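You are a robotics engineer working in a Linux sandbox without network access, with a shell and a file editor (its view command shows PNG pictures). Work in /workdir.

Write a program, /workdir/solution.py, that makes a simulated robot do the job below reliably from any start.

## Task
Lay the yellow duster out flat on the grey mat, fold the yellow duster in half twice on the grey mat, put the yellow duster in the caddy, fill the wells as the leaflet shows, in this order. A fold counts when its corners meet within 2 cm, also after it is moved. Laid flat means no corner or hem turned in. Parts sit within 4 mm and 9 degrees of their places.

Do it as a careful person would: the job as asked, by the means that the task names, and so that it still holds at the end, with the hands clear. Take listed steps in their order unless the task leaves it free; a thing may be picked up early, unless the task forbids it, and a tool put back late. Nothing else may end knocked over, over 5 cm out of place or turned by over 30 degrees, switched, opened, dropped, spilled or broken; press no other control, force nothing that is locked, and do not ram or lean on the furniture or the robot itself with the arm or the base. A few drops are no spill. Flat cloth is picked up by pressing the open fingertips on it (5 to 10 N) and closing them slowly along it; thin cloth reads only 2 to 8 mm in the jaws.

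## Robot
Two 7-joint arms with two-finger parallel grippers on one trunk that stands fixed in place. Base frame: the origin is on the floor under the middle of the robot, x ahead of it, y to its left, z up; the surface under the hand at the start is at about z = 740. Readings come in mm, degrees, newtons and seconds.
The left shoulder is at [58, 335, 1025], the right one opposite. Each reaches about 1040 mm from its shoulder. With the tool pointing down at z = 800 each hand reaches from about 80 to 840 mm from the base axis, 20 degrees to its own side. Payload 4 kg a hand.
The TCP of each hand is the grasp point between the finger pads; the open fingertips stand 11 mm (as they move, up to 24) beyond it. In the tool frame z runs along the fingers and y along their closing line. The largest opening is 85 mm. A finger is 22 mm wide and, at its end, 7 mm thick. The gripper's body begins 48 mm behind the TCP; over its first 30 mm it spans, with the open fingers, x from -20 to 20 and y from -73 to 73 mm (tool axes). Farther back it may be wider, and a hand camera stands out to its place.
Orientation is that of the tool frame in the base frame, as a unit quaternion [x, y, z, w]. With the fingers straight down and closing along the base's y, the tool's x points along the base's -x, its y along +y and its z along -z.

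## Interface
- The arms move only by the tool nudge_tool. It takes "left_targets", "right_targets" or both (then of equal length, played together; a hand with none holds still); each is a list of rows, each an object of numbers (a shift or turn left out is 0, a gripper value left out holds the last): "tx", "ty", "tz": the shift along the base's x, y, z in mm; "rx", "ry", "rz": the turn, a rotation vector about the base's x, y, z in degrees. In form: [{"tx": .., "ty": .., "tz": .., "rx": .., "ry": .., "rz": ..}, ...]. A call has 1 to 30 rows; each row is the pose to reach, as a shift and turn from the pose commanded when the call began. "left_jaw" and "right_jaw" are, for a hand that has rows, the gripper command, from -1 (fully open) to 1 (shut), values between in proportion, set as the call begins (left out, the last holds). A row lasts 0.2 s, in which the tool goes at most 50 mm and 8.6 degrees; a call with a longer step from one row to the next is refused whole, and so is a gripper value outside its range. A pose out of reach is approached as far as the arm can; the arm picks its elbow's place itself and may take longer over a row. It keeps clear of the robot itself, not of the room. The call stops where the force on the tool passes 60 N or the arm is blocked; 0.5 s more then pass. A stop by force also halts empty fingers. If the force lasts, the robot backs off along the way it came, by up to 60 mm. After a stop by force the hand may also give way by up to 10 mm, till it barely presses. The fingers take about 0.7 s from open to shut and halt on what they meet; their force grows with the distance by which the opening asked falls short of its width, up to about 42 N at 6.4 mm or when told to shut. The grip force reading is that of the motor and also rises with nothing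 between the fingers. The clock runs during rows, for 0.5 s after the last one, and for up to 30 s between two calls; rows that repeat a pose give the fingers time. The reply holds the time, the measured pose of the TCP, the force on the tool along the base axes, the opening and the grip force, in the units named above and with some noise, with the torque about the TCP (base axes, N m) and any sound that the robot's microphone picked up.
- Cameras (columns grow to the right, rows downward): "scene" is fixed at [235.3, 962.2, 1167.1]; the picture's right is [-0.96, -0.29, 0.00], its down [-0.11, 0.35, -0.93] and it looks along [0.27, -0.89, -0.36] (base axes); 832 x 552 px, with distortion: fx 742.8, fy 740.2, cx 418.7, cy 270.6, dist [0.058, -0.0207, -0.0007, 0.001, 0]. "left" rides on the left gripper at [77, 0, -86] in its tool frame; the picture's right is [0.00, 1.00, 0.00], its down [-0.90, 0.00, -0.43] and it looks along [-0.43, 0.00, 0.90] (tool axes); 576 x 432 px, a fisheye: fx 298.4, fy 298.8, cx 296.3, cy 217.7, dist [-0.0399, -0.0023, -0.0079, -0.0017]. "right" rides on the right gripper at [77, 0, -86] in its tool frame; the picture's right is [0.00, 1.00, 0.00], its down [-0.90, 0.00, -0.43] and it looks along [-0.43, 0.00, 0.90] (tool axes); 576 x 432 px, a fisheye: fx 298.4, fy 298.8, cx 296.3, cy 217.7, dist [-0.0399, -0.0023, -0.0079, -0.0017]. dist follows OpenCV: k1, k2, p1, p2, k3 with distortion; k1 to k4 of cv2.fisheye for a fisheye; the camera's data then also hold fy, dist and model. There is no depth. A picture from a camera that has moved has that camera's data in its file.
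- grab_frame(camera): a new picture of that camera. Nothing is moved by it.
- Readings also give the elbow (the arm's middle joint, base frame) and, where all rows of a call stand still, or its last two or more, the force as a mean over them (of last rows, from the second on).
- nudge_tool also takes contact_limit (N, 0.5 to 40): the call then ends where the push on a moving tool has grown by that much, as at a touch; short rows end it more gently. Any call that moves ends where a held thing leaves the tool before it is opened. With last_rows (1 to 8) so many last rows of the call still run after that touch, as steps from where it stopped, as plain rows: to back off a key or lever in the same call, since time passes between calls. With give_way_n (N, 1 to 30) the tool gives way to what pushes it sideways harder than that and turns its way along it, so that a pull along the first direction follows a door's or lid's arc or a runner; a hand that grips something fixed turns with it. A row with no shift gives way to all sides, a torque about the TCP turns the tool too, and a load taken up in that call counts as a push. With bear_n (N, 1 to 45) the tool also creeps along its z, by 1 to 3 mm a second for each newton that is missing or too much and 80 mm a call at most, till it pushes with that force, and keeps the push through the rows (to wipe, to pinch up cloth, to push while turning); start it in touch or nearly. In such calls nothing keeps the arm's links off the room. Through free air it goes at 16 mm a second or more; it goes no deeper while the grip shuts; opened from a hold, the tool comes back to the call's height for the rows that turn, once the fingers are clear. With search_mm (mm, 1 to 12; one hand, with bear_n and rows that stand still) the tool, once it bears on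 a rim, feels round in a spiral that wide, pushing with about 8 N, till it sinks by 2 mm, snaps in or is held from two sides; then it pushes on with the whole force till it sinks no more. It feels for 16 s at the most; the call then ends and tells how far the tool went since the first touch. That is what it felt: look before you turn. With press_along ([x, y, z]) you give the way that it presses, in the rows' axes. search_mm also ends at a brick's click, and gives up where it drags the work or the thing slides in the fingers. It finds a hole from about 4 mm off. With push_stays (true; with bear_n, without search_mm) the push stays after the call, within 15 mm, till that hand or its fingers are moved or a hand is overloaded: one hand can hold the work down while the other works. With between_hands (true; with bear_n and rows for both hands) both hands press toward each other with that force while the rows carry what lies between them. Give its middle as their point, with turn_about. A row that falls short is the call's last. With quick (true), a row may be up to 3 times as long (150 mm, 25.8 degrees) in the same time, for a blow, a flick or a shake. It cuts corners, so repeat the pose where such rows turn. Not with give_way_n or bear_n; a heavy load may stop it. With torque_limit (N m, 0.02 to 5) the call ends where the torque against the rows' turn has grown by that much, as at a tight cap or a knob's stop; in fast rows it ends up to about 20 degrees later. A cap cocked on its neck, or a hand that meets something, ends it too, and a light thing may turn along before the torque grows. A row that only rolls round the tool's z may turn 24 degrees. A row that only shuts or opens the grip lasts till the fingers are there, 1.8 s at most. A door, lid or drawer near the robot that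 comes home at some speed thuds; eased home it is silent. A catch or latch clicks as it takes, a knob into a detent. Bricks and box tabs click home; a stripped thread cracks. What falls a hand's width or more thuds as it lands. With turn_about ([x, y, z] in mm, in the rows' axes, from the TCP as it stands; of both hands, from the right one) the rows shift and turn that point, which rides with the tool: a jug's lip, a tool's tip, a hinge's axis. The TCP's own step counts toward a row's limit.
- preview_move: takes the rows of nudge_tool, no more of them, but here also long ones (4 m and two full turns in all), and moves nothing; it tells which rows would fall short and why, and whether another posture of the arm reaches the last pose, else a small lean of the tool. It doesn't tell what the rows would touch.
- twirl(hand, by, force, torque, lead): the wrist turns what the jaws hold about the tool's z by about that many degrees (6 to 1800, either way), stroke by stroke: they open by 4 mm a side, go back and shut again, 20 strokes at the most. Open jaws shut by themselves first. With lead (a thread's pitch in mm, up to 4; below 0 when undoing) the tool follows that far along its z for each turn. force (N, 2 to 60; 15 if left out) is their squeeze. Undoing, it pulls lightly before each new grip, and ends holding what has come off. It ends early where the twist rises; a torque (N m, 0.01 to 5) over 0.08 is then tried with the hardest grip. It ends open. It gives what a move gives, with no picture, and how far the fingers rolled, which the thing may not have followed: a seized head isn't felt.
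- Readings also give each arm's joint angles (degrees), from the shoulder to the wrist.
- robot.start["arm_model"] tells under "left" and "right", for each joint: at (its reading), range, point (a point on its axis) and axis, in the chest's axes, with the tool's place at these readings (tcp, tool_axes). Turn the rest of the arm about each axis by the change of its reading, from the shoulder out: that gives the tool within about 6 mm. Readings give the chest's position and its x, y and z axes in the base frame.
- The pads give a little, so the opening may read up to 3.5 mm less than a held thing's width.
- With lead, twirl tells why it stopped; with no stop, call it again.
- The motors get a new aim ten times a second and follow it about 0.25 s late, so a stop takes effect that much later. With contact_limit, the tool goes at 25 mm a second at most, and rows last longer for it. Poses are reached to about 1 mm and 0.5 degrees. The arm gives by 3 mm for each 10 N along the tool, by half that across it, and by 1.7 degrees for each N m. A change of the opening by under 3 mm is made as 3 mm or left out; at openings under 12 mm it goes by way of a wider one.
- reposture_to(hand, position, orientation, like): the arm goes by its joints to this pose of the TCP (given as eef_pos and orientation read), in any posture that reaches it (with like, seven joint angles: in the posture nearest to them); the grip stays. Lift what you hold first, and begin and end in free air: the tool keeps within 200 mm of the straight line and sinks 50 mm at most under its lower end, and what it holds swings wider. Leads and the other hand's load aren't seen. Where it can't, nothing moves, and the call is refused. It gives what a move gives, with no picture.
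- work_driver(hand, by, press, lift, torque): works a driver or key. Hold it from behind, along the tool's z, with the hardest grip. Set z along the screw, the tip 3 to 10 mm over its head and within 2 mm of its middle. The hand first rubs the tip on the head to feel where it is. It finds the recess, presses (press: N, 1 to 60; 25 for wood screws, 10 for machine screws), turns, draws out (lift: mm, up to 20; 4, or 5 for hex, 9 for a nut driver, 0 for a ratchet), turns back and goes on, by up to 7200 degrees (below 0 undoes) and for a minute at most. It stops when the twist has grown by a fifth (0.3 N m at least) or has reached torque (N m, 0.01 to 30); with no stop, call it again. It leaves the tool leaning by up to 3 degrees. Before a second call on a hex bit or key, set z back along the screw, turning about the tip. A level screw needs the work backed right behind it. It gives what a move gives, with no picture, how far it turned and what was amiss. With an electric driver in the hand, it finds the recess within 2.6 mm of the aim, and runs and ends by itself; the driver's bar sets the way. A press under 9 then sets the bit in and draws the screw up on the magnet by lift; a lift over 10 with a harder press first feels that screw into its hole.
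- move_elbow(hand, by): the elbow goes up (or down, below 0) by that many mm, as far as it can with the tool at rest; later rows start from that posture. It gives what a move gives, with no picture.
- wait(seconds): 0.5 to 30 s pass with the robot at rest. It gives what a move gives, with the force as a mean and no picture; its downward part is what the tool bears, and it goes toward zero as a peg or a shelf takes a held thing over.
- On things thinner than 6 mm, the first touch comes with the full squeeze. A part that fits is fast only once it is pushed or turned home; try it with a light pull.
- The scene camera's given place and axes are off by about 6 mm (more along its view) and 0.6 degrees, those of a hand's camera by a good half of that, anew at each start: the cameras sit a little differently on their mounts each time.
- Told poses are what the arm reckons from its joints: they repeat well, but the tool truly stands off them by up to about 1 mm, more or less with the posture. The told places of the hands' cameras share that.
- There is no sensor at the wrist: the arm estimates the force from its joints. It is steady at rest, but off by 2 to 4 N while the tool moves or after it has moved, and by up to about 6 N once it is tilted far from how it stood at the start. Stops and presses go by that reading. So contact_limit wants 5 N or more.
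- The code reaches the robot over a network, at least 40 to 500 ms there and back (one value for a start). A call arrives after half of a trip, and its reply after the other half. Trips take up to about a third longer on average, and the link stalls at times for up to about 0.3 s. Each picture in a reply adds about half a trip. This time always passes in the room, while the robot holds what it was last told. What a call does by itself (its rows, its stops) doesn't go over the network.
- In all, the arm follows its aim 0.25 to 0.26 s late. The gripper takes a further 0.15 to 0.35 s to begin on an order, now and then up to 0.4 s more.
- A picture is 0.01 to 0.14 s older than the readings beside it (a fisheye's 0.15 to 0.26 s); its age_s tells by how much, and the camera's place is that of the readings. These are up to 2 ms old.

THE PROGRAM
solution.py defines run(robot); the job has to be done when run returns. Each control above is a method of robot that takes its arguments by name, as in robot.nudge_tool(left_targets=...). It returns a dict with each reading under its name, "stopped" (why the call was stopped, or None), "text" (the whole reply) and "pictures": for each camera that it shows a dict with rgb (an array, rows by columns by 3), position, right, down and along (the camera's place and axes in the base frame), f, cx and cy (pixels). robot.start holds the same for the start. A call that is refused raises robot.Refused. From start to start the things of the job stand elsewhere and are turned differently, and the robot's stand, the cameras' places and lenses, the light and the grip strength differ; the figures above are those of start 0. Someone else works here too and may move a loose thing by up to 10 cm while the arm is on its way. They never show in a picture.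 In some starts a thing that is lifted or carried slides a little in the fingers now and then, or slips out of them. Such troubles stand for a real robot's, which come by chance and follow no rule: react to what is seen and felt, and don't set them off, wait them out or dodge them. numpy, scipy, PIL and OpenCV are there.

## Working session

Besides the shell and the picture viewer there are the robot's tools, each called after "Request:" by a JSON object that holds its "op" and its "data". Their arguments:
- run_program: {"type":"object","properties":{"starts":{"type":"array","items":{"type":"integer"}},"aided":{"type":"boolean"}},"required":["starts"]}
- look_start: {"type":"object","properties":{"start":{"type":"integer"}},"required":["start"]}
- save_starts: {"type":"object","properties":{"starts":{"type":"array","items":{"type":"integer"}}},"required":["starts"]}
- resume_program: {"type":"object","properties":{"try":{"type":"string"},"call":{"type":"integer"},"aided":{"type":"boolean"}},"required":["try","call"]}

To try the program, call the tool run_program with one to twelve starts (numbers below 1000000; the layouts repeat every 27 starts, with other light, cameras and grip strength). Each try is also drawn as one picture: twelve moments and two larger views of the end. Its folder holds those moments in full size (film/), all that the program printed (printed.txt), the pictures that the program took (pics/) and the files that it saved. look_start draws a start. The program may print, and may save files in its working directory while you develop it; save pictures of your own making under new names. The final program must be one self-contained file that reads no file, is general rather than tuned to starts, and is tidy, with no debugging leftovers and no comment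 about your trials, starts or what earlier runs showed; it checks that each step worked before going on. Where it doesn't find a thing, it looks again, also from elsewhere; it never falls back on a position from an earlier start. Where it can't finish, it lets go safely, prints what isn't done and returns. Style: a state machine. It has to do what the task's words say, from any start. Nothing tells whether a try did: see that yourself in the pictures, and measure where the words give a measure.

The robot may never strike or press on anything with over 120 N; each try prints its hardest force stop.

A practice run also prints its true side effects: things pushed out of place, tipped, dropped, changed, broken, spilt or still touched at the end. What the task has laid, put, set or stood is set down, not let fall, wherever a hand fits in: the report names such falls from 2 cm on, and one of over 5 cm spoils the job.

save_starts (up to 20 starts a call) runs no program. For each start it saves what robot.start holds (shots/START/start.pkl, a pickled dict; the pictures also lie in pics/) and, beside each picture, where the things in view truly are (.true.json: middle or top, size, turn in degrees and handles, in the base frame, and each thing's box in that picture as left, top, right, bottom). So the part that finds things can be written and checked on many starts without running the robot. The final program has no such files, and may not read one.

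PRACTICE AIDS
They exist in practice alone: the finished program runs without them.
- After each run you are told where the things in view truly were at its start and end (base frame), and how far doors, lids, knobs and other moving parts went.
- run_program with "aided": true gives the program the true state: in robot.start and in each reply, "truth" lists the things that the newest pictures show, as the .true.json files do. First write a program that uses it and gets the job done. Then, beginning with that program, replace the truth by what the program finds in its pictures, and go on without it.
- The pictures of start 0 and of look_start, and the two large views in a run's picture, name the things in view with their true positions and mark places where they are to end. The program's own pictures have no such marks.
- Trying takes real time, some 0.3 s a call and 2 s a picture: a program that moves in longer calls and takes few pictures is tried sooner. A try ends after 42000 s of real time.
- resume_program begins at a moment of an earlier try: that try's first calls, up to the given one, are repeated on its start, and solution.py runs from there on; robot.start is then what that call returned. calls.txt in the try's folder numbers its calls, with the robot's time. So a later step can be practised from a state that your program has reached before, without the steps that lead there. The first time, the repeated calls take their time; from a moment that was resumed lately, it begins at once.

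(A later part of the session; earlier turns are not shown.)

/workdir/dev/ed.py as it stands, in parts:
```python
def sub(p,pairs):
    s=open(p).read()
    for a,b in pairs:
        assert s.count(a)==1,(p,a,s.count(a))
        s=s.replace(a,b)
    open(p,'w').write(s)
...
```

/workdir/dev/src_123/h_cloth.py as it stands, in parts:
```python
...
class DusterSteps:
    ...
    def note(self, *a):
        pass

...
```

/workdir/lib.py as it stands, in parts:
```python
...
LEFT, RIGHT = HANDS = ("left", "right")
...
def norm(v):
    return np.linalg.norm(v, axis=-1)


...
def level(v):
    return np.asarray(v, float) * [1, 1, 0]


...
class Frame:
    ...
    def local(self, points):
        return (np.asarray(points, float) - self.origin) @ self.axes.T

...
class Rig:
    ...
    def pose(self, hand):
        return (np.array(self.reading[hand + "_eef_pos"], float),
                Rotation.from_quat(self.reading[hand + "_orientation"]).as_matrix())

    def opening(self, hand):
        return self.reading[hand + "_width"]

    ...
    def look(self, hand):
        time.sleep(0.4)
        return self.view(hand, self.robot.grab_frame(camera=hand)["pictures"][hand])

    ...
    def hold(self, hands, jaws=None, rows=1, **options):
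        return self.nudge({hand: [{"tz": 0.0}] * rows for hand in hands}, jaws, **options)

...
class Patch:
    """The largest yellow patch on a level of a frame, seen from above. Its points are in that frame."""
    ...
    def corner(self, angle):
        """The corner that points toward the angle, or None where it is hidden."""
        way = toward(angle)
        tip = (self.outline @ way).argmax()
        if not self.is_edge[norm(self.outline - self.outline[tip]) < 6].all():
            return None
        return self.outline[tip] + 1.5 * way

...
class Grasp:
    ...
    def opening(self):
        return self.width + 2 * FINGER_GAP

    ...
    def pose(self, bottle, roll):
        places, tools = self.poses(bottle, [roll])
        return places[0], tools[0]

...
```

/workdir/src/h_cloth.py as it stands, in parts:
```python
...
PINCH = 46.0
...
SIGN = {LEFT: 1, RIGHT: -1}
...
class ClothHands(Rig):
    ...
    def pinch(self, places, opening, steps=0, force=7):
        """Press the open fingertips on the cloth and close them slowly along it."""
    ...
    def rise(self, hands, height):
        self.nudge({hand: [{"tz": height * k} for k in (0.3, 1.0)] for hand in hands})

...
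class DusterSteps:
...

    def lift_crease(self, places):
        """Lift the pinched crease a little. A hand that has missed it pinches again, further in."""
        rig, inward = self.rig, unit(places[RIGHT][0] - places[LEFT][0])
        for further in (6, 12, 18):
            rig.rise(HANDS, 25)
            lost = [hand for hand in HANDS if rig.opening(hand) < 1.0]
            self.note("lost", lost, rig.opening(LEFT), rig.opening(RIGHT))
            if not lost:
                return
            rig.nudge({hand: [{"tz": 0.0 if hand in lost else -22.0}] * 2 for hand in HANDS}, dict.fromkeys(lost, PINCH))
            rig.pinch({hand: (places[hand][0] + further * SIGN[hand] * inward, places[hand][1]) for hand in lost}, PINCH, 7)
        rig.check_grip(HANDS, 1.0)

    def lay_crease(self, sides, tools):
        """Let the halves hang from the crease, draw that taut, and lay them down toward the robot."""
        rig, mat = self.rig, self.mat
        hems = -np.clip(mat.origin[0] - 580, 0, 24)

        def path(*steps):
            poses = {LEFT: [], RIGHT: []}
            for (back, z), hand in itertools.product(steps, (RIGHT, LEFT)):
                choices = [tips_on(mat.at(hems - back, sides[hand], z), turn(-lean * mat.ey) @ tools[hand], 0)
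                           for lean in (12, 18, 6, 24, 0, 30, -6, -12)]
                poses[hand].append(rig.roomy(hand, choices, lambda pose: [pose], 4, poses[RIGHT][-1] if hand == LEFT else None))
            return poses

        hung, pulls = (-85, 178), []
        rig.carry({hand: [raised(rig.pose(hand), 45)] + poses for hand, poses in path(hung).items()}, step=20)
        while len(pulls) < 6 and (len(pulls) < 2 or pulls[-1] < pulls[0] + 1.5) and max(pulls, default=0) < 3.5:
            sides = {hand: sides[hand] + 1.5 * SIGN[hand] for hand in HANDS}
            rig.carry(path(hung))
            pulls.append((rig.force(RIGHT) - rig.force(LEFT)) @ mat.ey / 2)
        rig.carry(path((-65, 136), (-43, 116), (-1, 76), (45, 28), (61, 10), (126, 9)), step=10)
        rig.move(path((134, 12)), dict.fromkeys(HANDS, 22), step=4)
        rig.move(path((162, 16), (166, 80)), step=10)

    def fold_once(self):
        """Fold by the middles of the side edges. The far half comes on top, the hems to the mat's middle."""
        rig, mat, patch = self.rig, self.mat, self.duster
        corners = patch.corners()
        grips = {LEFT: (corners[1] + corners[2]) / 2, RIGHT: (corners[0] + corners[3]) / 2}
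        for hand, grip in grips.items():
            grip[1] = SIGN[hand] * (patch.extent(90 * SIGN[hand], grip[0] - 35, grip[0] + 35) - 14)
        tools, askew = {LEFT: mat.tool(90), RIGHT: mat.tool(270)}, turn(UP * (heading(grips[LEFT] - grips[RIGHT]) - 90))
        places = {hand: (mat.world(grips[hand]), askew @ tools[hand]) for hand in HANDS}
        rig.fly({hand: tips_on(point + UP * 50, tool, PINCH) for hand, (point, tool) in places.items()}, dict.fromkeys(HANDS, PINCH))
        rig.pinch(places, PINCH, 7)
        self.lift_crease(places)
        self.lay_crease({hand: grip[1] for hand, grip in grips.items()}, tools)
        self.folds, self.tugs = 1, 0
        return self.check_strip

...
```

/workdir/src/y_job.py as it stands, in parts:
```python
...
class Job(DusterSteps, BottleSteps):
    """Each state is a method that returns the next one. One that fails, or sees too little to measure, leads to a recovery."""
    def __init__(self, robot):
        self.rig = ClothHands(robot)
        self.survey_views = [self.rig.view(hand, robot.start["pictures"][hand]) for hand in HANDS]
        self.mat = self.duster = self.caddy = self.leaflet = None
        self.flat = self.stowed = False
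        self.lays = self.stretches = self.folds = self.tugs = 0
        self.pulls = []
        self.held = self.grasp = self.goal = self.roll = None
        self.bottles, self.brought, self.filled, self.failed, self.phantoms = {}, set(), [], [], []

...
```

```bash
cd /workdir; python build.py; cat src/d_duster.py src/e_fit.py; cat build.py; cat dev/log.py dev/x9.py
```

```text
# ---------------------------------------------------------------- seeing the duster

DUSTER = 302.0


class Patch:
    """The largest yellow patch on a level of a frame, seen from above. Its points are in that frame."""

    def __init__(self, views, frame, xs, ys, z=1.0):
        xs, ys = np.arange(*xs, 1.0), np.arange(*ys, 1.0)
        cells = grid(frame, xs, ys, z)
        yellow, known = np.zeros((2, len(xs), len(ys)), bool)
        for view in views:
            tint, raw, clear = view.sample(cells, view.tint, view.raw, view.clear)
            glaring = (raw[..., :2].min(-1) > 245) & (raw[..., 2] < 225)
            yellow |= (is_yellow(tint) | glaring) & (clear > 0.99) & ~known
            known |= clear > 0.99
        known[[0, -1]] = known[:, [0, -1]] = False
        solid = cv2.morphologyEx(np.uint8(yellow), cv2.MORPH_OPEN, np.ones((3, 3), np.uint8))
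        contours = cv2.findContours(solid, cv2.RETR_EXTERNAL, cv2.CHAIN_APPROX_NONE)[0]
        contour = max(contours, key=cv2.contourArea, default=None)
        if contour is None or cv2.contourArea(contour) < 1500:
            raise Setback("the duster is not in view")
        j, i = contour[:, 0].T
        self.frame, self.area = frame, cv2.contourArea(contour)
        self.outline = np.c_[xs[i], ys[j], np.full(len(i), z)]
        self.is_edge = cv2.erode(np.uint8(known), np.ones((5, 5), np.uint8))[i, j] > 0
        self.edge = self.outline[self.is_edge]
        centre, size, angle = cv2.minAreaRect(np.float32(self.outline[:, :2]))
        self.centre, self.yaw = np.array([*centre, z]), wrap(2 * 2 * angle) / 4
        self.size = np.ptp(self.outline @ toward(self.yaw)), np.ptp(self.outline @ toward(self.yaw + 90))

    def corner(self, angle):
        """The corner that points toward the angle, or None where it is hidden."""
        way = toward(angle)
        tip = (self.outline @ way).argmax()
        if not self.is_edge[norm(self.outline - self.outline[tip]) < 6].all():
            return None
        return self.outline[tip] + 1.5 * way

    def corners(self, yaw=None):
        """Far right, far left, near left and near right."""
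        yaw = self.yaw if yaw is None else yaw
        return [self.corner(yaw + angle) for angle in (-45, 45, 135, 225)]

    def extent(self, angle, low, high):
        """How far the edge lies toward the angle, in the band from low to high across it."""
        along, across = self.outline @ toward(angle), self.outline @ np.abs(toward(angle + 90))
        ends = []
        for middle in np.arange(low, high + 1, 2.0):
            band = np.flatnonzero(np.abs(across - middle) < 1)
            if len(band) and self.is_edge[band[along[band].argmax()]]:
                ends.append(along[band].max() + 0.5)
        if len(ends) < 3:
            raise Setback("an edge of the duster is hidden")
        return float(np.median(ends))

    def span(self, angle, low, high):
        return self.extent(angle, low, high) + self.extent(angle + 180, low, high)

    def hollows(self, corners):
        """For the side after each corner, how far the outline falls back behind the line to the next corner."""
        depths = []
        for first, second in zip(corners, np.roll(corners, -1, 0)):
            x, y, _ = Frame(first, heading(second - first)).local(self.edge).T
            beside = (x > 20) & (x < norm(second - first) - 20) & (y < np.minimum(x, norm(second - first) - x))
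            depths.append(np.percentile(y[beside], 95) if beside.any() else 0.0)
        return np.array(depths)


def is_quarter(patch):
    return np.abs(np.subtract(patch.size, DUSTER / 2)).max() < 35


def layer_offset(view, mat, corner, out, along):
    """How far the upper layer's corner lies beyond the lower one's, outward and along one edge.

    Seen aslant, that edge is a thin dark line on the lower layer. Also returns how clear the line is.
    """
    light = cv2.GaussianBlur(np.float32(view.raw), (0, 0), 0.6) + 8
    lines = 1 - light / cv2.morphologyEx(light, cv2.MORPH_CLOSE, np.ones((5, 5), np.uint8))
    u, v = np.meshgrid(np.arange(-50, 30, 0.5), np.arange(-85, 35, 0.5), indexing="ij")
    tint, raw, dark = view.sample(mat.world(corner + u[..., None] * out + v[..., None] * along), view.tint, view.raw, lines)
    glaring = (raw[..., :2].min(-1) > 250) & (raw[..., 0] >= raw[..., 2])
    dark = np.minimum(np.where(glaring, dark[..., 2], dark.mean(-1)), 0.07)
    cloth = cv2.morphologyEx(np.uint8((tint[..., 1] < -0.2) & (tint[..., 0] > -0.1) | glaring), cv2.MORPH_OPEN, np.ones((5, 5), np.uint8))

    def farthest(reach, part=True):
        return np.argmax(np.where((cloth > 0) & part, reach, -np.inf))

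    end = v.flat[farthest(u + v)]
    near = (cv2.erode(cloth, np.ones((7, 7), np.uint8)) > 0) & (v > end - 50) & (v < end - 3)
    best = 0, 0, 0
    for slope in np.linspace(-0.3, 0.3, 25):
        bins = np.int32(2 * (u + 100 - slope * (v - end)))[near]
        strength = np.bincount(bins, dark[near], 400) / (np.bincount(bins, None, 400) + 40)
        best = max(best, (strength.max(), strength.argmax() / 2 - 99.75, slope))
    strength, place, slope = best
    beyond = u - place - slope * (v - end)
    shown = beyond.flat[farthest(beyond, v > end - 45)]
    lower, upper = farthest(u + v, beyond > shown / 2), farthest(v, np.abs(beyond + 3.25) < 1.75)
    return place + slope * (v.flat[upper] - end) - u.flat[lower], v.flat[upper] - v.flat[lower], strength
# ---------------------------------------------------------------- fitting models to views

CHANCE = np.random.default_rng(0)


def ramp(value, low, high):
    return np.clip((value - low) / (high - low), 0, 1)


def hue_likeness(tint, typical, spread):
    """How much a tint is the typical one, which light may have made paler."""
    hue = np.degrees(np.arctan2(tint[..., 1], tint[..., 0]))
    return np.exp(-(wrap(hue - heading(typical)) / spread) ** 4) * ramp(norm(tint), 0.2, 0.38)


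def grey_likeness(tint, typical, spread):
    return np.exp(-(norm(tint - np.float32(typical)) / spread) ** 2)


def standing_out(light):
    """How much the brightness differs from that of the surroundings."""
    return ramp(np.abs(light - (cv2.medianBlur(np.uint8(np.clip(60 * light + 128, 0, 255)), 101) - 128.0) / 60), 0.1, 0.3)


COLOURS = {
    "red": lambda tint, light: hue_likeness(tint, (0.76, 0.05), 22),
    "blue": lambda tint, light: hue_likeness(tint, (-0.32, 0.48), 25),
    "green": lambda tint, light: hue_likeness(tint, (-0.50, -0.34), 16),
    "orange": lambda tint, light: hue_likeness(tint, (0.44, -0.44), 18),
    "gold": lambda tint, light: hue_likeness(tint, (0.14, -0.50), 15),
    "wood": lambda tint, light: grey_likeness(tint, (0.13, -0.18), 0.14),
    "table": lambda tint, light: grey_likeness(tint, TABLE_TINT, 0.15),
    "black": lambda tint, light: grey_likeness(tint, (-0.02, 0.07), 0.2) * ramp(light, -0.05, -0.35),
    "silver": lambda tint, light: grey_likeness(tint, (-0.03, 0.09), 0.09) * ramp(light, -0.35, -0.05) * ramp(light, 0.9, 0.35),
    "white": lambda tint, light: grey_likeness(tint, (0.0, 0.02), 0.13) * ramp(light, -0.2, 0.2),
    "spot": lambda tint, light: standing_out(light),
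}


class Evidence:
    """What a view says about points: their colour, and whether an edge runs through them."""

    def __init__(self, view):
        self.view, self.place, self.maps = view, view.placed()[0], {}
        table = is_table(view.tint) & view.clear
        brightness = np.median(view.rgb[table if table.sum() > 2000 else view.clear, 1]) + 8
        self.light = np.log((cv2.blur(view.rgb.mean(2), (3, 3)) + 8) / brightness)
        self.image = np.dstack([cv2.GaussianBlur(view.rgb, (0, 0), 0.7) / brightness, view.clear]).astype(np.float32)

    def colour(self, name, points):
        """The likeness to the colour, and whether the points are in clear sight."""
        if name not in self.maps:
            self.maps[name] = np.dstack([COLOURS[name](self.view.tint, self.light), self.view.clear]).astype(np.float32)
        values = self.view.sample(points, self.maps[name])[0]
        return values[..., 0], values[..., 1] > 0.99

    def edge(self, points, ways, width):
        """The contrast across lines through the points, from 0 to 1, and whether they are in clear sight."""
        across = unit(np.cross(ways, points - self.place)) * (width + norm(points - self.place)[..., None] / 400)
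        first, second = (self.view.sample(points + sign * across, self.image)[0] for sign in (1, -1))
        contrast = norm(first[..., :3] - second[..., :3])
        return contrast / (contrast + 0.3), np.minimum(first[..., 3], second[..., 3]) > 0.99


def pooled(findings):
    """The mean of values over their points in clear sight, in all views; lower where few are."""
    values, clear = (np.concatenate(part, axis=-1) for part in zip(*findings))
    return (values * clear).sum(-1) / (clear.sum(-1) + min(0.1, 0.5 / len(findings)) * clear.shape[-1])


def climb(score, guesses, spread, settle=lambda guesses: guesses, scales=(4, 3, 2, 1.5, 1, 0.7, 0.5, 0.3), tries=40):
    """Improve each guess by random steps that shrink. Returns the best one and its score.

    The score takes rows of guesses and the width, in mm, over which edges are to be felt.
    """
    for scale in scales:
        steps = CHANCE.normal(size=(len(guesses), tries, len(spread))) * spread * scale
        steps *= CHANCE.uniform(0.2, 1, (len(guesses), tries, 1)) * (np.arange(tries) > 0)[:, None]
        trials = settle((guesses[:, None] + steps).reshape(-1, len(spread)))
        scores = score(trials, scale / 2).reshape(len(guesses), tries)
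        order = np.argsort(-scores.max(1))[:max(2 * len(guesses) // 3, 1)]
        guesses = trials.reshape(len(guesses), tries, -1)[order, scores.argmax(1)[order]]
    return guesses[0], scores.max()


def distinct(guesses, scores, count, spread):
    """The best guesses that differ from each other by the spread."""
    chosen = []
    while len(chosen) < count and scores.max() > -1:
        chosen.append(guesses[scores.argmax()])
        scores = np.where(norm((guesses - chosen[-1]) / spread) < 1, -1, scores)
    return np.array(chosen)
"""python build.py [devfile ...]  -> solution.py (src/[a-y]_*.py, then dev files); hooks are stripped without dev files"""
import glob,sys,re
text='\n\n\n'.join(open(f).read().strip('\n') for f in sorted(glob.glob('/workdir/src/[a-y]_*.py')))+'\n'
tidy=re.sub(r'^ *self\.(note|patted|peek_held)\(.*\n','',text,flags=re.M)
open('/workdir/lib.py','w').write(tidy)
open('/workdir/solution.py','w').write(text+''.join('\n\n'+open(f).read().strip('\n')+'\n' for f in sys.argv[1:]) if sys.argv[1:] else tidy)
# dev logging
import pickle, functools, os
LOG=open('log.txt','w'); TRUTH={}; VIEWS=[]
def log(*a): print(*a,file=LOG,flush=True)
def note(r):
    for t in r.get('truth') or []: TRUTH[t['name']+('_top' if 'top' in t else '')]=t
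class Spy:
    def __init__(s,robot): s.r=robot; s.start=robot.start; s.Refused=robot.Refused; s.n=0; note(robot.start)
    def __getattr__(s,name):
        def f(**k):
            r=getattr(s.r,name)(**k); s.n+=1; note(r)
            if name=='grab_frame': log(s.n,'look',k['camera'],rel())
            elif name!='preview_move':
                hs=[h for h in HANDS if h+'_targets' in k or k.get('hand')==h]
                log(s.n,name[:5],'t%.0f'%r['time'],*['%s p%s F%s w%.1f g%.0f q%s'%(h[0],np.round(r[h+'_eef_pos']).astype(int).tolist(),np.round(r[h+'_wrist_force']).astype(int).tolist(),r[h+'_width'],r[h+'_grip_force'],np.round(r[h+'_joint angles']).astype(int).tolist()) for h in hs],r['stopped'] or '',r.get('sound') or '')
            return r
        return f
BOT={}
def rel():
    if JOB and JOB.caddy:
        out=[]
        for k,t in TRUTH.items():
            if ('paint' in k or 'glue' in k or k=='caddy') and 'shirt' not in k:
                now=[*t['centre'],t['tilt'],t['yaw'] if k=='caddy' else 0]
                if k not in BOT or np.abs(np.subtract(now,BOT[k])).max()>1: BOT[k]=now; out.append('%s%s'%(k[:3],[int(x) for x in now]))
        if JOB.bottles or JOB.filled: return ' '.join(out)
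    if 'yellow duster' not in TRUTH or 'grey mat' not in TRUTH: return ''
    t=TRUTH['grey mat']; m=JOB.mat if JOB and JOB.mat else Frame([*t['centre'][:2],744],wrap(t['yaw']+90)); d=TRUTH['yellow duster']
    return '%s top %d open %.2f'%(np.round(m.local(d['own_corners'])).astype(int).tolist(),d['top_z']-744,d['lies_open'])
JOB=None
log(os.getcwd()); np.set_printoptions(suppress=True,linewidth=200)
Job.note=lambda self,*a: log('#>',*a)
Job.patted=lambda self: (self.rig.look(RIGHT), log('## patted',rel()))
def peek_held(self):
    self.rig.look(LEFT); b=self.in_hand(); log('#> inhand',self.rig.robot.n,b.kind.name,b.guess.round(4).tolist())
Job.peek_held=peek_held
def traced(f):
    @functools.wraps(f)
    def g(self,*a,**k):
        log('##',f.__name__,self.rig.robot.n,rel())
        pickle.dump(dict(state=f.__name__,cameras={h:(c.mount,c.gains) for h,c in self.rig.cameras.items()},mat=self.mat and (self.mat.origin,self.mat.yaw)),open('state.pkl','wb'))
        try: return f(self,*a,**k)
        except Setback as e: log('!!',f.__name__,e); raise
    return g
for name in 'survey find_duster clear_corners lay_flat check_flat stretch fold_once check_strip fold_twice untuck smooth_packet recover_duster look_around stow check_stowed find_bottles fetch set_aside insert check_wells finish recover_bottle'.split():
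    if hasattr(Job,name): setattr(Job,name,traced(getattr(Job,name)))
_view=Rig.view
def view(self,hand,picture):
    p=dict(picture); p['rgb']=cv2.imencode('.png',p['rgb'])[1]
    pickle.dump(dict(hand=hand,picture=p,pose=self.pose(hand),opening=self.opening(hand),truth=dict(TRUTH),mount=self.cameras[hand].mount,gains=self.cameras[hand].gains),open('view%03d%s.pkl'%(self.robot.n,hand[0]),'wb'))
    return _view(self,hand,picture)
Rig.view=view
def run(robot):
    global JOB
    JOB=Job(Spy(robot)); JOB.run(); log('## end',JOB.rig.robot.n,rel())
MOST_SETBACKS=2
_rec=Job.recovery
Job.recovery=lambda self: None if self.folds==2 else _rec(self)
Job.find_bottles=lambda self: None
Job.finish=lambda self: None
Job.patted=lambda self: None
```

```bash
cd /workdir; cat src/a_geometry.py src/b_robot.py
```

```text
"""Lay out and fold the duster, put it in the caddy, then fill the caddy's wells.

Units are mm, degrees and newtons, in the robot's base frame unless a Frame is named.
A pose is a pair: the place of the TCP and the tool's rotation matrix.
"""
import itertools
import time
from dataclasses import dataclass

import cv2
import numpy as np
from scipy.ndimage import gaussian_filter1d
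from scipy.optimize import least_squares
from scipy.spatial.transform import Rotation

LEFT, RIGHT = HANDS = ("left", "right")
OTHER = {LEFT: RIGHT, RIGHT: LEFT}
UP = np.array([0.0, 0.0, 1.0])
FINGERS_DOWN = np.diag([-1.0, 1.0, -1.0])
TABLE_Z = 740.0


class Setback(Exception):
    """A step did not have the result it should have."""


# ---------------------------------------------------------------- geometry

def norm(v):
    return np.linalg.norm(v, axis=-1)


def unit(v):
    v = np.asarray(v, float)
    return v / np.maximum(norm(v), 1e-9)[..., None]


def level(v):
    return np.asarray(v, float) * [1, 1, 0]


def wrap(angle, low=-180.0):
    return (angle - low) % 360 + low


def heading(v):
    return np.degrees(np.arctan2(v[1], v[0]))


def toward(angle):
    return np.array([np.cos(np.radians(angle)), np.sin(np.radians(angle)), 0.0])


def turn(rotvec):
    """Rotation matrix of a rotation vector in degrees."""
    return cv2.Rodrigues(np.radians(np.asarray(rotvec, float)))[0]


def rotvec(matrix):
    return Rotation.from_matrix(matrix).as_rotvec(degrees=True)


def attitude(yaw, lean=(0.0, 0.0, 0.0)):
    """Tool rotation: yaw about the vertical, then the fingers lean along a level vector of degrees."""
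    return turn(np.cross(lean, UP)) @ turn(UP * yaw) @ FINGERS_DOWN


def yaw_and_lean(tool):
    lean = unit(level(tool[:, 2])) * np.degrees(np.arccos(np.clip(-tool[2, 2], -1, 1)))
    return heading(-(turn(np.cross(UP, lean)) @ tool)[:, 0]), lean


def raised(pose, by):
    return pose[0] + UP * by, pose[1]


def at_least(pose, z):
    return raised(pose, max(z - pose[0][2], 0))


class Frame:
    """A level frame on the table."""

    def __init__(self, origin, yaw):
        self.origin, self.yaw = np.array(origin, float), float(yaw)
        self.ex, self.ey = toward(yaw), toward(yaw + 90)
        self.axes = np.array([self.ex, self.ey, UP])

    def at(self, x, y, z=0.0):
        return self.origin + x * self.ex + y * self.ey + z * UP

    def world(self, points):
        return self.origin + np.asarray(points, float) @ self.axes

    def local(self, points):
        return (np.asarray(points, float) - self.origin) @ self.axes.T

    def tool(self, yaw, lean_x=0.0, lean_y=0.0):
        return attitude(self.yaw + yaw, lean_x * self.ex + lean_y * self.ey)
# ---------------------------------------------------------------- gripper and cameras

CAMERA_AT = np.array([77.0, 0.0, -86.0])
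CAMERA_AXES = turn([0, -25.5, 0]) @ turn([0, 0, 90])
CLEAR_SIGHT = np.array([-0.26, 0.0, 0.966])
TABLE_TINT = np.array([-0.41, -0.05])


def tip_length(opening):
    """How far the fingertips stand beyond the TCP."""
    return np.interp(opening, [0, 25, 35, 45, 60, 85], [24.2, 24, 23.1, 22, 18.8, 11])


def tips_on(point, tool, opening):
    """The pose that has the fingertips' lowest edge at the point."""
    return point - tool[:, 2] * tip_length(opening) + tool[:, 0] * np.clip(8 * tool[2, 0], -1, 1) * 11, tool


def tips_at(point, tool, opening=0.0):
    """The pose that has the middle between the fingertips at the point."""
    return point - tool[:, 2] * tip_length(opening), tool


def finger_boxes(opening):
    """The fingers, their links and the palm as boxes in the tool frame: lowest and highest corner."""
    pad, tip = opening / 2, tip_length(opening)
    side = np.array([[[-11, pad, tip - 9], [11, pad + 7, tip]],
                     [[-11, pad, tip - 37], [11, pad + 14, tip - 9]],
                     [[-20, min(pad, 22), -48], [20, pad + 13, tip - 36]],
                     [[-14, pad, -48], [14, min(pad + 36, 73), tip - 36]],
                     [[-14, pad, -48], [14, min(pad + 54, 73), tip - 54]]])
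    return np.concatenate([side, side * [1, -1, 1], [[[-20, -73, -92], [20, 73, -48]]]])


class Camera:
    """What has been learnt about a hand's camera: its mount error and its colour cast."""

    def __init__(self):
        self.mount, self.gains = np.zeros(6), np.ones(3, np.float32)

    def balance(self, views):
        """Set the gains so that the table, the greenest wide thing in view, gets its proper tint."""
        tints = np.concatenate([view.tint[view.clear & (view.rgb[..., 1] > 60)][::7] for view in views])
        green = np.array([np.percentile(tints[:, 0], 6), TABLE_TINT[1]])
        for radius in (0.2, 0.12, 0.08, 0.08):
            green = np.median(tints[norm(tints - green) < radius], axis=0)
        self.gains[::2] *= np.exp(TABLE_TINT - green)
        for view in views:
            view.develop()


class View:
    """A picture of a hand's camera, with the pose and the opening of that hand."""

    def __init__(self, picture, camera, pose, opening):
        self.raw, self.camera, self.opening = picture["rgb"], camera, opening
        self.focal = np.array([picture["f"], picture["fy"]])
        self.centre = np.array([picture["cx"], picture["cy"]])
        self.dist = np.array(picture["dist"], float)
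        u, _, vt = np.linalg.svd(np.array([picture[k] for k in ("right", "down", "along")]).T + pose[1] @ CAMERA_AXES / 2)
        self.told_place, self.told_axes = (picture["position"] + pose[0] + pose[1] @ CAMERA_AT) / 2, u @ vt
        tool = self.told_axes @ CAMERA_AXES.T
        self.pose = self.told_place - tool @ CAMERA_AT, tool
        self.develop()

    def develop(self):
        """Balanced colours, their tint (logs of red and blue over green) and the pixels clear of the hand."""
        self.rgb = (np.float32(self.raw) + 8) * self.camera.gains - 8
        logs = np.log(cv2.GaussianBlur(self.rgb, (0, 0), 0.8) + 8)
        self.tint = logs[..., ::2] - logs[..., 1:2]
        hidden = np.full(self.rgb.shape[:2], 1, np.uint8)
        cv2.circle(hidden, tuple(int(v) for v in self.centre), int(self.focal[0] * 0.97), 0, -1)
        for box in finger_boxes(self.opening):
            corners = self.pose[0] + np.array(list(itertools.product(*box.T))) @ self.pose[1].T
            cv2.fillConvexPoly(hidden, cv2.convexHull(np.int32(self.project(corners))), 1)
        hidden[:2] = hidden[-2:] = 1
        self.clear = cv2.dilate(hidden, np.ones((7, 7), np.uint8)) == 0

    def placed(self, mount=None):
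        mount = self.camera.mount if mount is None else mount
        return self.told_place + self.told_axes @ mount[:3], self.told_axes @ turn(mount[3:])

    def bent(self, angle):
        k, a2 = self.dist, angle * angle
        return angle * (1 + a2 * (k[0] + a2 * (k[1] + a2 * (k[2] + a2 * k[3]))))

    def project(self, points):
        place, axes = self.placed()
        q = (np.asarray(points, float) - place) @ axes
        radius = np.hypot(q[..., 0], q[..., 1]) + 1e-9
        angle = np.arctan2(radius, q[..., 2])
        spread = np.where(angle < 1.25, self.bent(angle), angle) / radius
        return q[..., :2] * spread[..., None] * self.focal + self.centre

    def rays(self, pixels, mount=None):
        q = (np.asarray(pixels, float) - self.centre) / self.focal
        radius = norm(q) + 1e-9
        angle = radius.copy()
        for _ in range(6):
            angle += radius - self.bent(angle)
        place, axes = self.placed(mount)
        rays = np.concatenate([q * (np.sin(angle) / radius)[..., None], np.cos(angle)[..., None]], -1)
        return place, rays @ axes.T

    def ground(self, pixels, z, mount=None):
        """Where the pixels' rays meet the level z."""
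        place, rays = self.rays(pixels, mount)
        return place + rays * ((z - place[2]) / np.minimum(rays[..., 2], -1e-3))[..., None]

    def sample(self, points, *images):
        """For each image its values at the pixels of the points; zero outside the picture."""
        pixels = np.float32(self.project(points))
        grid = pixels.reshape(len(pixels), -1, 2)
        return [cv2.remap(np.float32(image), grid, None, cv2.INTER_LINEAR).reshape(pixels.shape[:-1] + image.shape[2:])
                for image in images]


# ---------------------------------------------------------------- arms

TRAVEL_Z, VAULT_Z = TABLE_Z + 140, TABLE_Z + 230


class Arm:
    """Closed-form joint angles of an arm, to judge reach and to choose a posture."""

    def __init__(self, start, hand):
        model = start["arm_model"][hand]
        points, axes = np.array(model["point"], float), unit(model["axis"])
        tcp, self.tool = np.array(model["tcp"], float), np.array(model["tool_axes"], float).T
        for i in range(6, -1, -1):
            back = turn(-axes[i] * model["at"][i])
            points[i:], tcp = (points[i:] - points[i]) @ back.T + points[i], back @ (tcp - points[i]) + points[i]
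            axes[i:], self.tool = axes[i:] @ back.T, back @ self.tool
        self.signs, self.ranges = np.sign(axes.sum(1)), np.array(model["range"], float)
        self.shoulder = points[1] + start["chest position"]
        self.upper, self.fore, self.hand = np.diff([*points[1::2, 2], tcp[2]])

    def reach(self, pose):
        """From the shoulder to the wrist."""
        return pose[0] - self.hand * pose[1][:, 2] - self.shoulder

    def limbs(self, pose):
        """The upper arm, the forearm and the hand as vectors, with the elbow up."""
        reach = self.reach(pose)
        way, span = unit(reach), np.clip(norm(reach), 150, self.upper + self.fore - 0.1)
        along = (self.upper ** 2 + span ** 2 - self.fore ** 2) / (2 * span)
        upper = way * along + unit(UP - way * way[2]) * np.sqrt(self.upper ** 2 - along ** 2)
        return np.array([upper, way * span - upper, pose[1][:, 2] * self.hand])

    def spine(self, pose):
        """Points along the arm's middle, down to the gripper."""
        return self.shoulder + np.cumsum(np.repeat(self.limbs(pose) / 12, 12, axis=0), axis=0)[:-6]

    def joints(self, pose):
        angles, frame = [], np.eye(3)
        for limb in self.limbs(pose):
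            x, y, z = frame.T @ unit(limb)
            swing, bend = np.degrees([np.arctan2(y, x), np.arccos(np.clip(z, -1, 1))])
            if len(angles) == 4 and abs(swing) > 90:
                swing, bend = wrap(swing + 180), -bend
            frame = frame @ turn(UP * swing) @ turn([0, bend, 0])
            angles += [swing, bend]
        return np.array(angles + [heading((frame.T @ pose[1] @ self.tool.T)[:, 0])]) * self.signs

    def slack(self, pose):
        """Degrees left to the nearest limit; a stretched arm counts as one."""
        joints = self.joints(pose)
        return min(np.min(joints - self.ranges[:, 0]), np.min(self.ranges[:, 1] - joints), joints[3] - 20)

    def round_shoulder(self, path):
        """The path, bent outward where the wrist would come too near to the shoulder."""
        reaches = level([self.reach(pose) for pose in path])
        outward = np.maximum(min(*norm(reaches[[0, -1]]), 300) - norm(reaches), 0)
        return [(place + by, tool) for (place, tool), by in zip(path, unit(reaches) * outward[:, None])]

    def wound_yaw(self, pose, joints=None):
        """The pose's yaw, counted on through whole turns as the wrist has to make them."""
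        cut = heading(self.reach(pose))
        if joints is not None:
            angles = np.array(joints) * self.signs
            cut -= angles[6] + angles[4] * np.cos(np.radians(angles[5]))
        return wrap(yaw_and_lean(pose[1])[0], cut)


class Rig:
    """The robot, with its latest readings and moves given as poses."""

    def __init__(self, robot):
        self.robot, self.reading = robot, robot.start
        self.arms = {hand: Arm(robot.start, hand) for hand in HANDS}
        self.cameras = {hand: Camera() for hand in HANDS}

    def call(self, control, **arguments):
        try:
            self.reading = getattr(self.robot, control)(**arguments)
        except self.robot.Refused as refusal:
            raise Setback(f"{control} was refused: {refusal}") from None
        return self.reading["stopped"]

    def pose(self, hand):
        return (np.array(self.reading[hand + "_eef_pos"], float),
                Rotation.from_quat(self.reading[hand + "_orientation"]).as_matrix())

    def opening(self, hand):
        return self.reading[hand + "_width"]

    def squeeze(self, hand):
        return self.reading[hand + "_grip_force"]

    def force(self, hand):
        return np.array(self.reading[hand + "_wrist_force"], float)

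    def view(self, hand, picture):
        return View(picture, self.cameras[hand], self.pose(hand), self.opening(hand))

    def look(self, hand):
        time.sleep(0.4)
        return self.view(hand, self.robot.grab_frame(camera=hand)["pictures"][hand])

    def rows(self, hand, path):
        place, tool = self.pose(hand)
        rows, last = [], np.zeros(3)
        for point, rotation in path:
            spin = rotvec(rotation @ tool.T)
            last = spin - 360 * unit(spin) if norm(spin) > 90 and spin @ last < 0 else spin
            rows.append(dict(zip(("tx", "ty", "tz", "rx", "ry", "rz"), map(float, [*(point - place), *last]))))
        return rows

    def nudge(self, rows, jaws=None, **options):
        options.update({hand + "_targets": rows[hand] for hand in rows})
        options.update({hand + "_jaw": float(np.clip(1 - opening / 42.5, -1, 1)) for hand, opening in (jaws or {}).items()})
        return self.call("nudge_tool", **options)

    def hold(self, hands, jaws=None, rows=1, **options):
        return self.nudge({hand: [{"tz": 0.0}] * rows for hand in hands}, jaws, **options)

    def paths(self, goals, step, swing, unwind):
        """Poses in small steps through each hand's goals, all hands reaching theirs together."""
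        def state(hand, pose, last_yaw):
            yaw, lean = yaw_and_lean(pose[1])
            return np.r_[pose[0], lean, self.arms[hand].wound_yaw(pose) if unwind else wrap(yaw, last_yaw - 180)]

        def poses(hand, way, count):
            straight = [(s[:3], attitude(s[6], s[3:6])) for s in now[hand] + np.outer(np.arange(count + 1) / count, way)]
            return self.arms[hand].round_shoulder(straight) if unwind else straight

        def rows_needed(hand, way):
            path = poses(hand, way, 8)
            return 8 * max(max(norm(b[0] - a[0]) / step, norm(rotvec(b[1] @ a[1].T)) / swing) for a, b in zip(path, path[1:]))

        goals = {hand: goal if isinstance(goal, list) else [goal] for hand, goal in goals.items()}
        now, paths = {}, {hand: [] for hand in goals}
        for hand in goals:
            now[hand] = state(hand, self.pose(hand), 0)
            now[hand][6] = self.arms[hand].wound_yaw(self.pose(hand), self.reading[hand + "_joint angles"])
        for leg in zip(*goals.values()):
            ways = {hand: state(hand, pose, now[hand][6]) - now[hand] for hand, pose in zip(goals, leg)}
            count = int(max(rows_needed(hand, way) for hand, way in ways.items())) + 1
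            for hand, way in ways.items():
                paths[hand] += poses(hand, way, count)[1:]
                now[hand] = now[hand] + way
        return paths

    def miss(self, hand, pose):
        place, tool = self.pose(hand)
        return max(norm(place - pose[0]), 2 * norm(rotvec(tool @ pose[1].T)))

    def move(self, goals, jaws=None, step=40.0, swing=7.5, unwind=False, **options):
        """Move through the goals. Returns why the robot stopped, if it did."""
        paths = self.paths(goals, step, swing, unwind)
        for first in range(0, len(next(iter(paths.values()))), 30):
            parts = {hand: path[first:first + 30] for hand, path in paths.items()}
            stopped = self.nudge({hand: self.rows(hand, part) for hand, part in parts.items()}, jaws, **options)
            if stopped:
                return stopped
            jaws = None
            if "bear_n" not in options and any(self.miss(hand, part[-1]) > 4 for hand, part in parts.items()):
                rest = self.paths({hand: part[-1] for hand, part in parts.items()}, step, swing, False)
                stopped = self.nudge({hand: self.rows(hand, path[:30]) for hand, path in rest.items()}, **options)
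                if stopped or any(self.miss(hand, part[-1]) > 8 for hand, part in parts.items()):
                    return stopped or "out of reach"
        return None

    def shift(self, shifts, **options):
        return self.move({hand: (self.pose(hand)[0] + by, self.pose(hand)[1]) for hand, by in shifts.items()}, **options)

    def repose(self, hand, pose):
        """Go to the pose by the joints, into the posture with the elbow up."""
        return self.call("reposture_to", hand=hand, position=pose[0].tolist(), like=self.arms[hand].joints(pose).tolist(),
                         orientation=Rotation.from_matrix(pose[1]).as_quat().tolist())

    def go(self, goals, **options):
        stopped = self.move(goals, **options)
        if stopped:
            raise Setback(f"a move was stopped: {stopped}")

    def fly(self, goals, jaws=None, height=TRAVEL_Z, near=8):
        """Go through free air, up, across and down, until the hands are that near to the goals."""
        legs = {hand: [at_least(self.pose(hand), height), at_least(goal, height), goal] for hand, goal in goals.items()}
        stopped = self.move(legs, jaws, step=45, swing=8, unwind=True)
        astray = [hand for hand, goal in goals.items() if self.miss(hand, goal) > near]
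        if stopped and astray and "left the tool" not in stopped:
            for hand in astray:
                self.vault(hand, goals[hand])
            stopped = self.move(goals, jaws)
        if stopped and any(self.miss(hand, goal) > near for hand, goal in goals.items()):
            raise Setback(f"a move was stopped: {stopped}")

    def vault(self, hand, goal):
        """Go over the goal by the joints, high above everything."""
        self.move({hand: at_least(self.pose(hand), VAULT_Z)})
        self.repose(hand, self.roomy(hand, [at_least(goal, VAULT_Z - less) for less in (0, 30, 60)], lambda pose: [pose]))

    def room(self, hand, pose, other=None):
        """The arm's slack at the pose. Nearness to the other arm, if its pose is given, counts as a limit."""
        slack = self.arms[hand].slack(pose)
        if other is None:
            return slack
        gap = norm(self.arms[hand].spine(pose)[:, None] - self.arms[OTHER[hand]].spine(other)).min()
        return min(slack, (gap - 100) / 3)

    def roomy(self, hand, choices, poses_of, slack=4.0, other=None):
        """The first choice whose poses leave the arm that much room, else the one that leaves most."""
        def least(choice):
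            return min(self.room(hand, pose, other) for pose in poses_of(choice))

        for choice in choices:
            if least(choice) >= slack:
                return choice
        return max(choices, key=least)

    def viewpoint(self, hand, target, yaw, distance, lean=(0.0, 0.0, 0.0)):
        """A pose in easy reach from which the camera has the target clear of the fingers."""
        outward = unit(level(target - self.arms[hand].shoulder))
        tools = [attitude(yaw + twist, lean + extra * outward) for extra, twist in
                 sorted(itertools.product(range(-20, 50, 5), range(-45, 46, 15)), key=lambda o: 3 * abs(o[0]) + abs(o[1]))]
        poses = [(target - tool @ (distance * CLEAR_SIGHT + CAMERA_AT), tool) for tool in tools]
        return self.roomy(hand, poses, lambda pose: [pose], 15)

    def look_at(self, hand, target, yaw, distance, lean=(0.0, 0.0, 0.0)):
        self.fly({hand: self.viewpoint(hand, target, yaw, distance, lean)}, near=40)
        return self.look(hand)
```

```bash
cd /workdir; cp -r src dev/src_125; python - <<'E'
exec(open('dev/ed.py').read())
old=open('src/h_cloth.py').read()
a=old.index('    def lift_crease(self, places):'); b=old.index('    def lay_crease(')
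sub('src/h_cloth.py',[(old[a:b],'''    def crease_miss(self, hand):
        """How much more of the duster's side lies beyond the hand's pinch than before it."""
        view, grip = self.rig.look(hand), self.mat.local(self.rig.pose(hand)[0])
        far, near = (Patch([view], self.mat, grip[0] + 130 * way + np.array([-75, 75]), grip[1] + np.array([-90, 90])
                           ).corner(SIGN[hand] * (90 - 45 * way)) for way in (1, -1))
        self.note("corners", hand, grip.round(1), far, near)
        return 0 if far is None or near is None else norm(level(far - grip)) - norm(level(near - grip))

'''),
('''        rig.pinch(places, PINCH, 7)
        self.lift_crease(places)
''','''        rig.pinch(places, PINCH, 7, 9.5 if self.pinches % 2 else 7)
        self.pinches += 1
        misses = [self.crease_miss(hand) for hand in HANDS]
        rig.rise(HANDS, 12)
        self.note("crease", np.round(misses, 1), rig.opening(LEFT), rig.opening(RIGHT))
        if min(map(rig.opening, HANDS)) < 1.0 or np.abs(misses).max() > 10 + 3 * self.pinches or self.pinches < FORCED:
            rig.hold(HANDS, dict.fromkeys(HANDS, PINCH))
            rig.rise(HANDS, 50)
            self.stretches, self.pulls = 2, [("far", [0, 0, 0]), ("near", [0, 0, 0])]
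            return self.check_flat
''')])
sub('src/y_job.py',[("self.lays = self.stretches = self.folds = self.tugs = 0","self.lays = self.stretches = self.pinches = self.folds = self.tugs = 0")])
open('dev/x10.py','w').write('''FORCED=5
MOST_SETBACKS=2
Job.finish=lambda self: None
Job.fold_twice=lambda self: None
''')
E
python build.py dev/log.py dev/x10.py; cat dev/_smoke.py | head -30; cat dev/_pr.py
```

```text
import sys; sys.path.insert(0,'/workdir/dev')
from sv import *; import lib,mock
def fake(self,views,frame,xs,ys,z=1.0):
    P=np.array(SHAPE,float); o=np.concatenate([np.linspace(a,b,400) for a,b in zip(P,np.roll(P,-1,0))]); o=np.c_[o[:,:2],np.full(len(o),z)]
    self.outline=self.edge=o; self.is_edge=np.ones(len(o),bool); self.frame=frame; self.area=cv2.contourArea(np.float32(o[:,:2]))
    c,s,a=cv2.minAreaRect(np.float32(o[:,:2])); self.centre=np.array([*c,z]); self.yaw=wrap(4*a)/4; self.size=np.ptp(o@toward(self.yaw)),np.ptp(o@toward(self.yaw+90))
lib.Patch.__init__=fake
box=lambda x0,x1,y0,y1:[[x1,y0],[x1,y1],[x0,y1],[x0,y0]]
for f in surveys():
    T=pickle.load(open(f,'rb'))['truth']; s=int(f.split('start')[1].split('/')[0])%27
    m=mock.Mock(lib,s); j=Job(m); j.mat=tframe(T); out=[]; j.caddy=tframe(T,'caddy',770); j.see_caddy=lambda:[Evidence(j.rig.look(LEFT))]; lib.SEQ=s%2
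    for h in HANDS: j.rig.repose(h,(j.mat.at(-80, SIGN[h] * 290, 240), j.mat.tool(180 - SIGN[h] * 50)))
    C=j.mat.local(T['yellow duster']['own_corners']); e=unit(C[1]-C[2]); n=np.cross(e,UP); C[0]=C[1]+n*300; C[3]=C[2]+n*300
    H=np.clip(j.mat.origin[0]-580,0,24)
    for name,SHAPE in (('find_duster',C),('lay_flat',C),('check_flat',box(-148,150,-150,150)),('stretch',box(-148,150,-100,170)),('stretch',box(-148,150,-168,130)),('check_flat',box(-125,160,-105,160)),('stretch',box(-125,160,-105,160)),('check_flat',box(-100,186,-125,150)),('stretch',box(-100,186,-125,150)),('check_flat',box(-148,150,-150,150)),('fold_once',box(-148,150,-150,150)),('check_strip',box(-150-H,-H,-150,150)),('fold_twice',box(-150-H,-H,-150,150)),('smooth_packet',box(-150,0,-60,90)),('stow',box(-150,0,-60,90)),('check_stowed',C),('recover_duster',C),('finish',C)):
        m.minslack=99
        if SHAPE==box(-125,160,-105,160) if isinstance(SHAPE,list) and name=='check_flat' else False: j.stretches=0
        try: getattr(j,name)()
        except Setback as e: out.append(f'{name}!{e}')
        if m.minslack<0: out.append(f'{name}:{m.minslack:.0f} {m.worst}')
    if out: print(s,*out)
exec(open('dev/_pk.py').read())
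def report(lo,hi=999):
  for r in runs(lo,hi):
    s=r['st']; o=[r['d'][5:].replace('start',''),'lays %d str %d tugs %d'%(len(s.get('lay_flat',[])),len(s.get('stretch',[])),len(s.get('check_strip',[]))-1)]
    if 'fold_twice' in s: b=s['fold_twice'][-1]; o+=['strip %d,%d %d,%d'%(*(b[0]-b[3])[:2],*(b[1]-b[2])[:2]),r['grips']]
    if 'smooth_packet' in s: o+=['| fold',rel(s['smooth_packet'][0])]
    if 'stow' in s: o+=['| pat',rel(s['stow'][0]),'(%d)'%gap(s['stow'][0]),r.get('scoop'),r['slid']]
    if 'check_stowed' in s: o+=['| in',' > '.join('%s z%d (%d)'%(rel(c),c[2,2]-c[3,2],gap(c)) for c in s['check_stowed'][:3])]
    print(*o)
```

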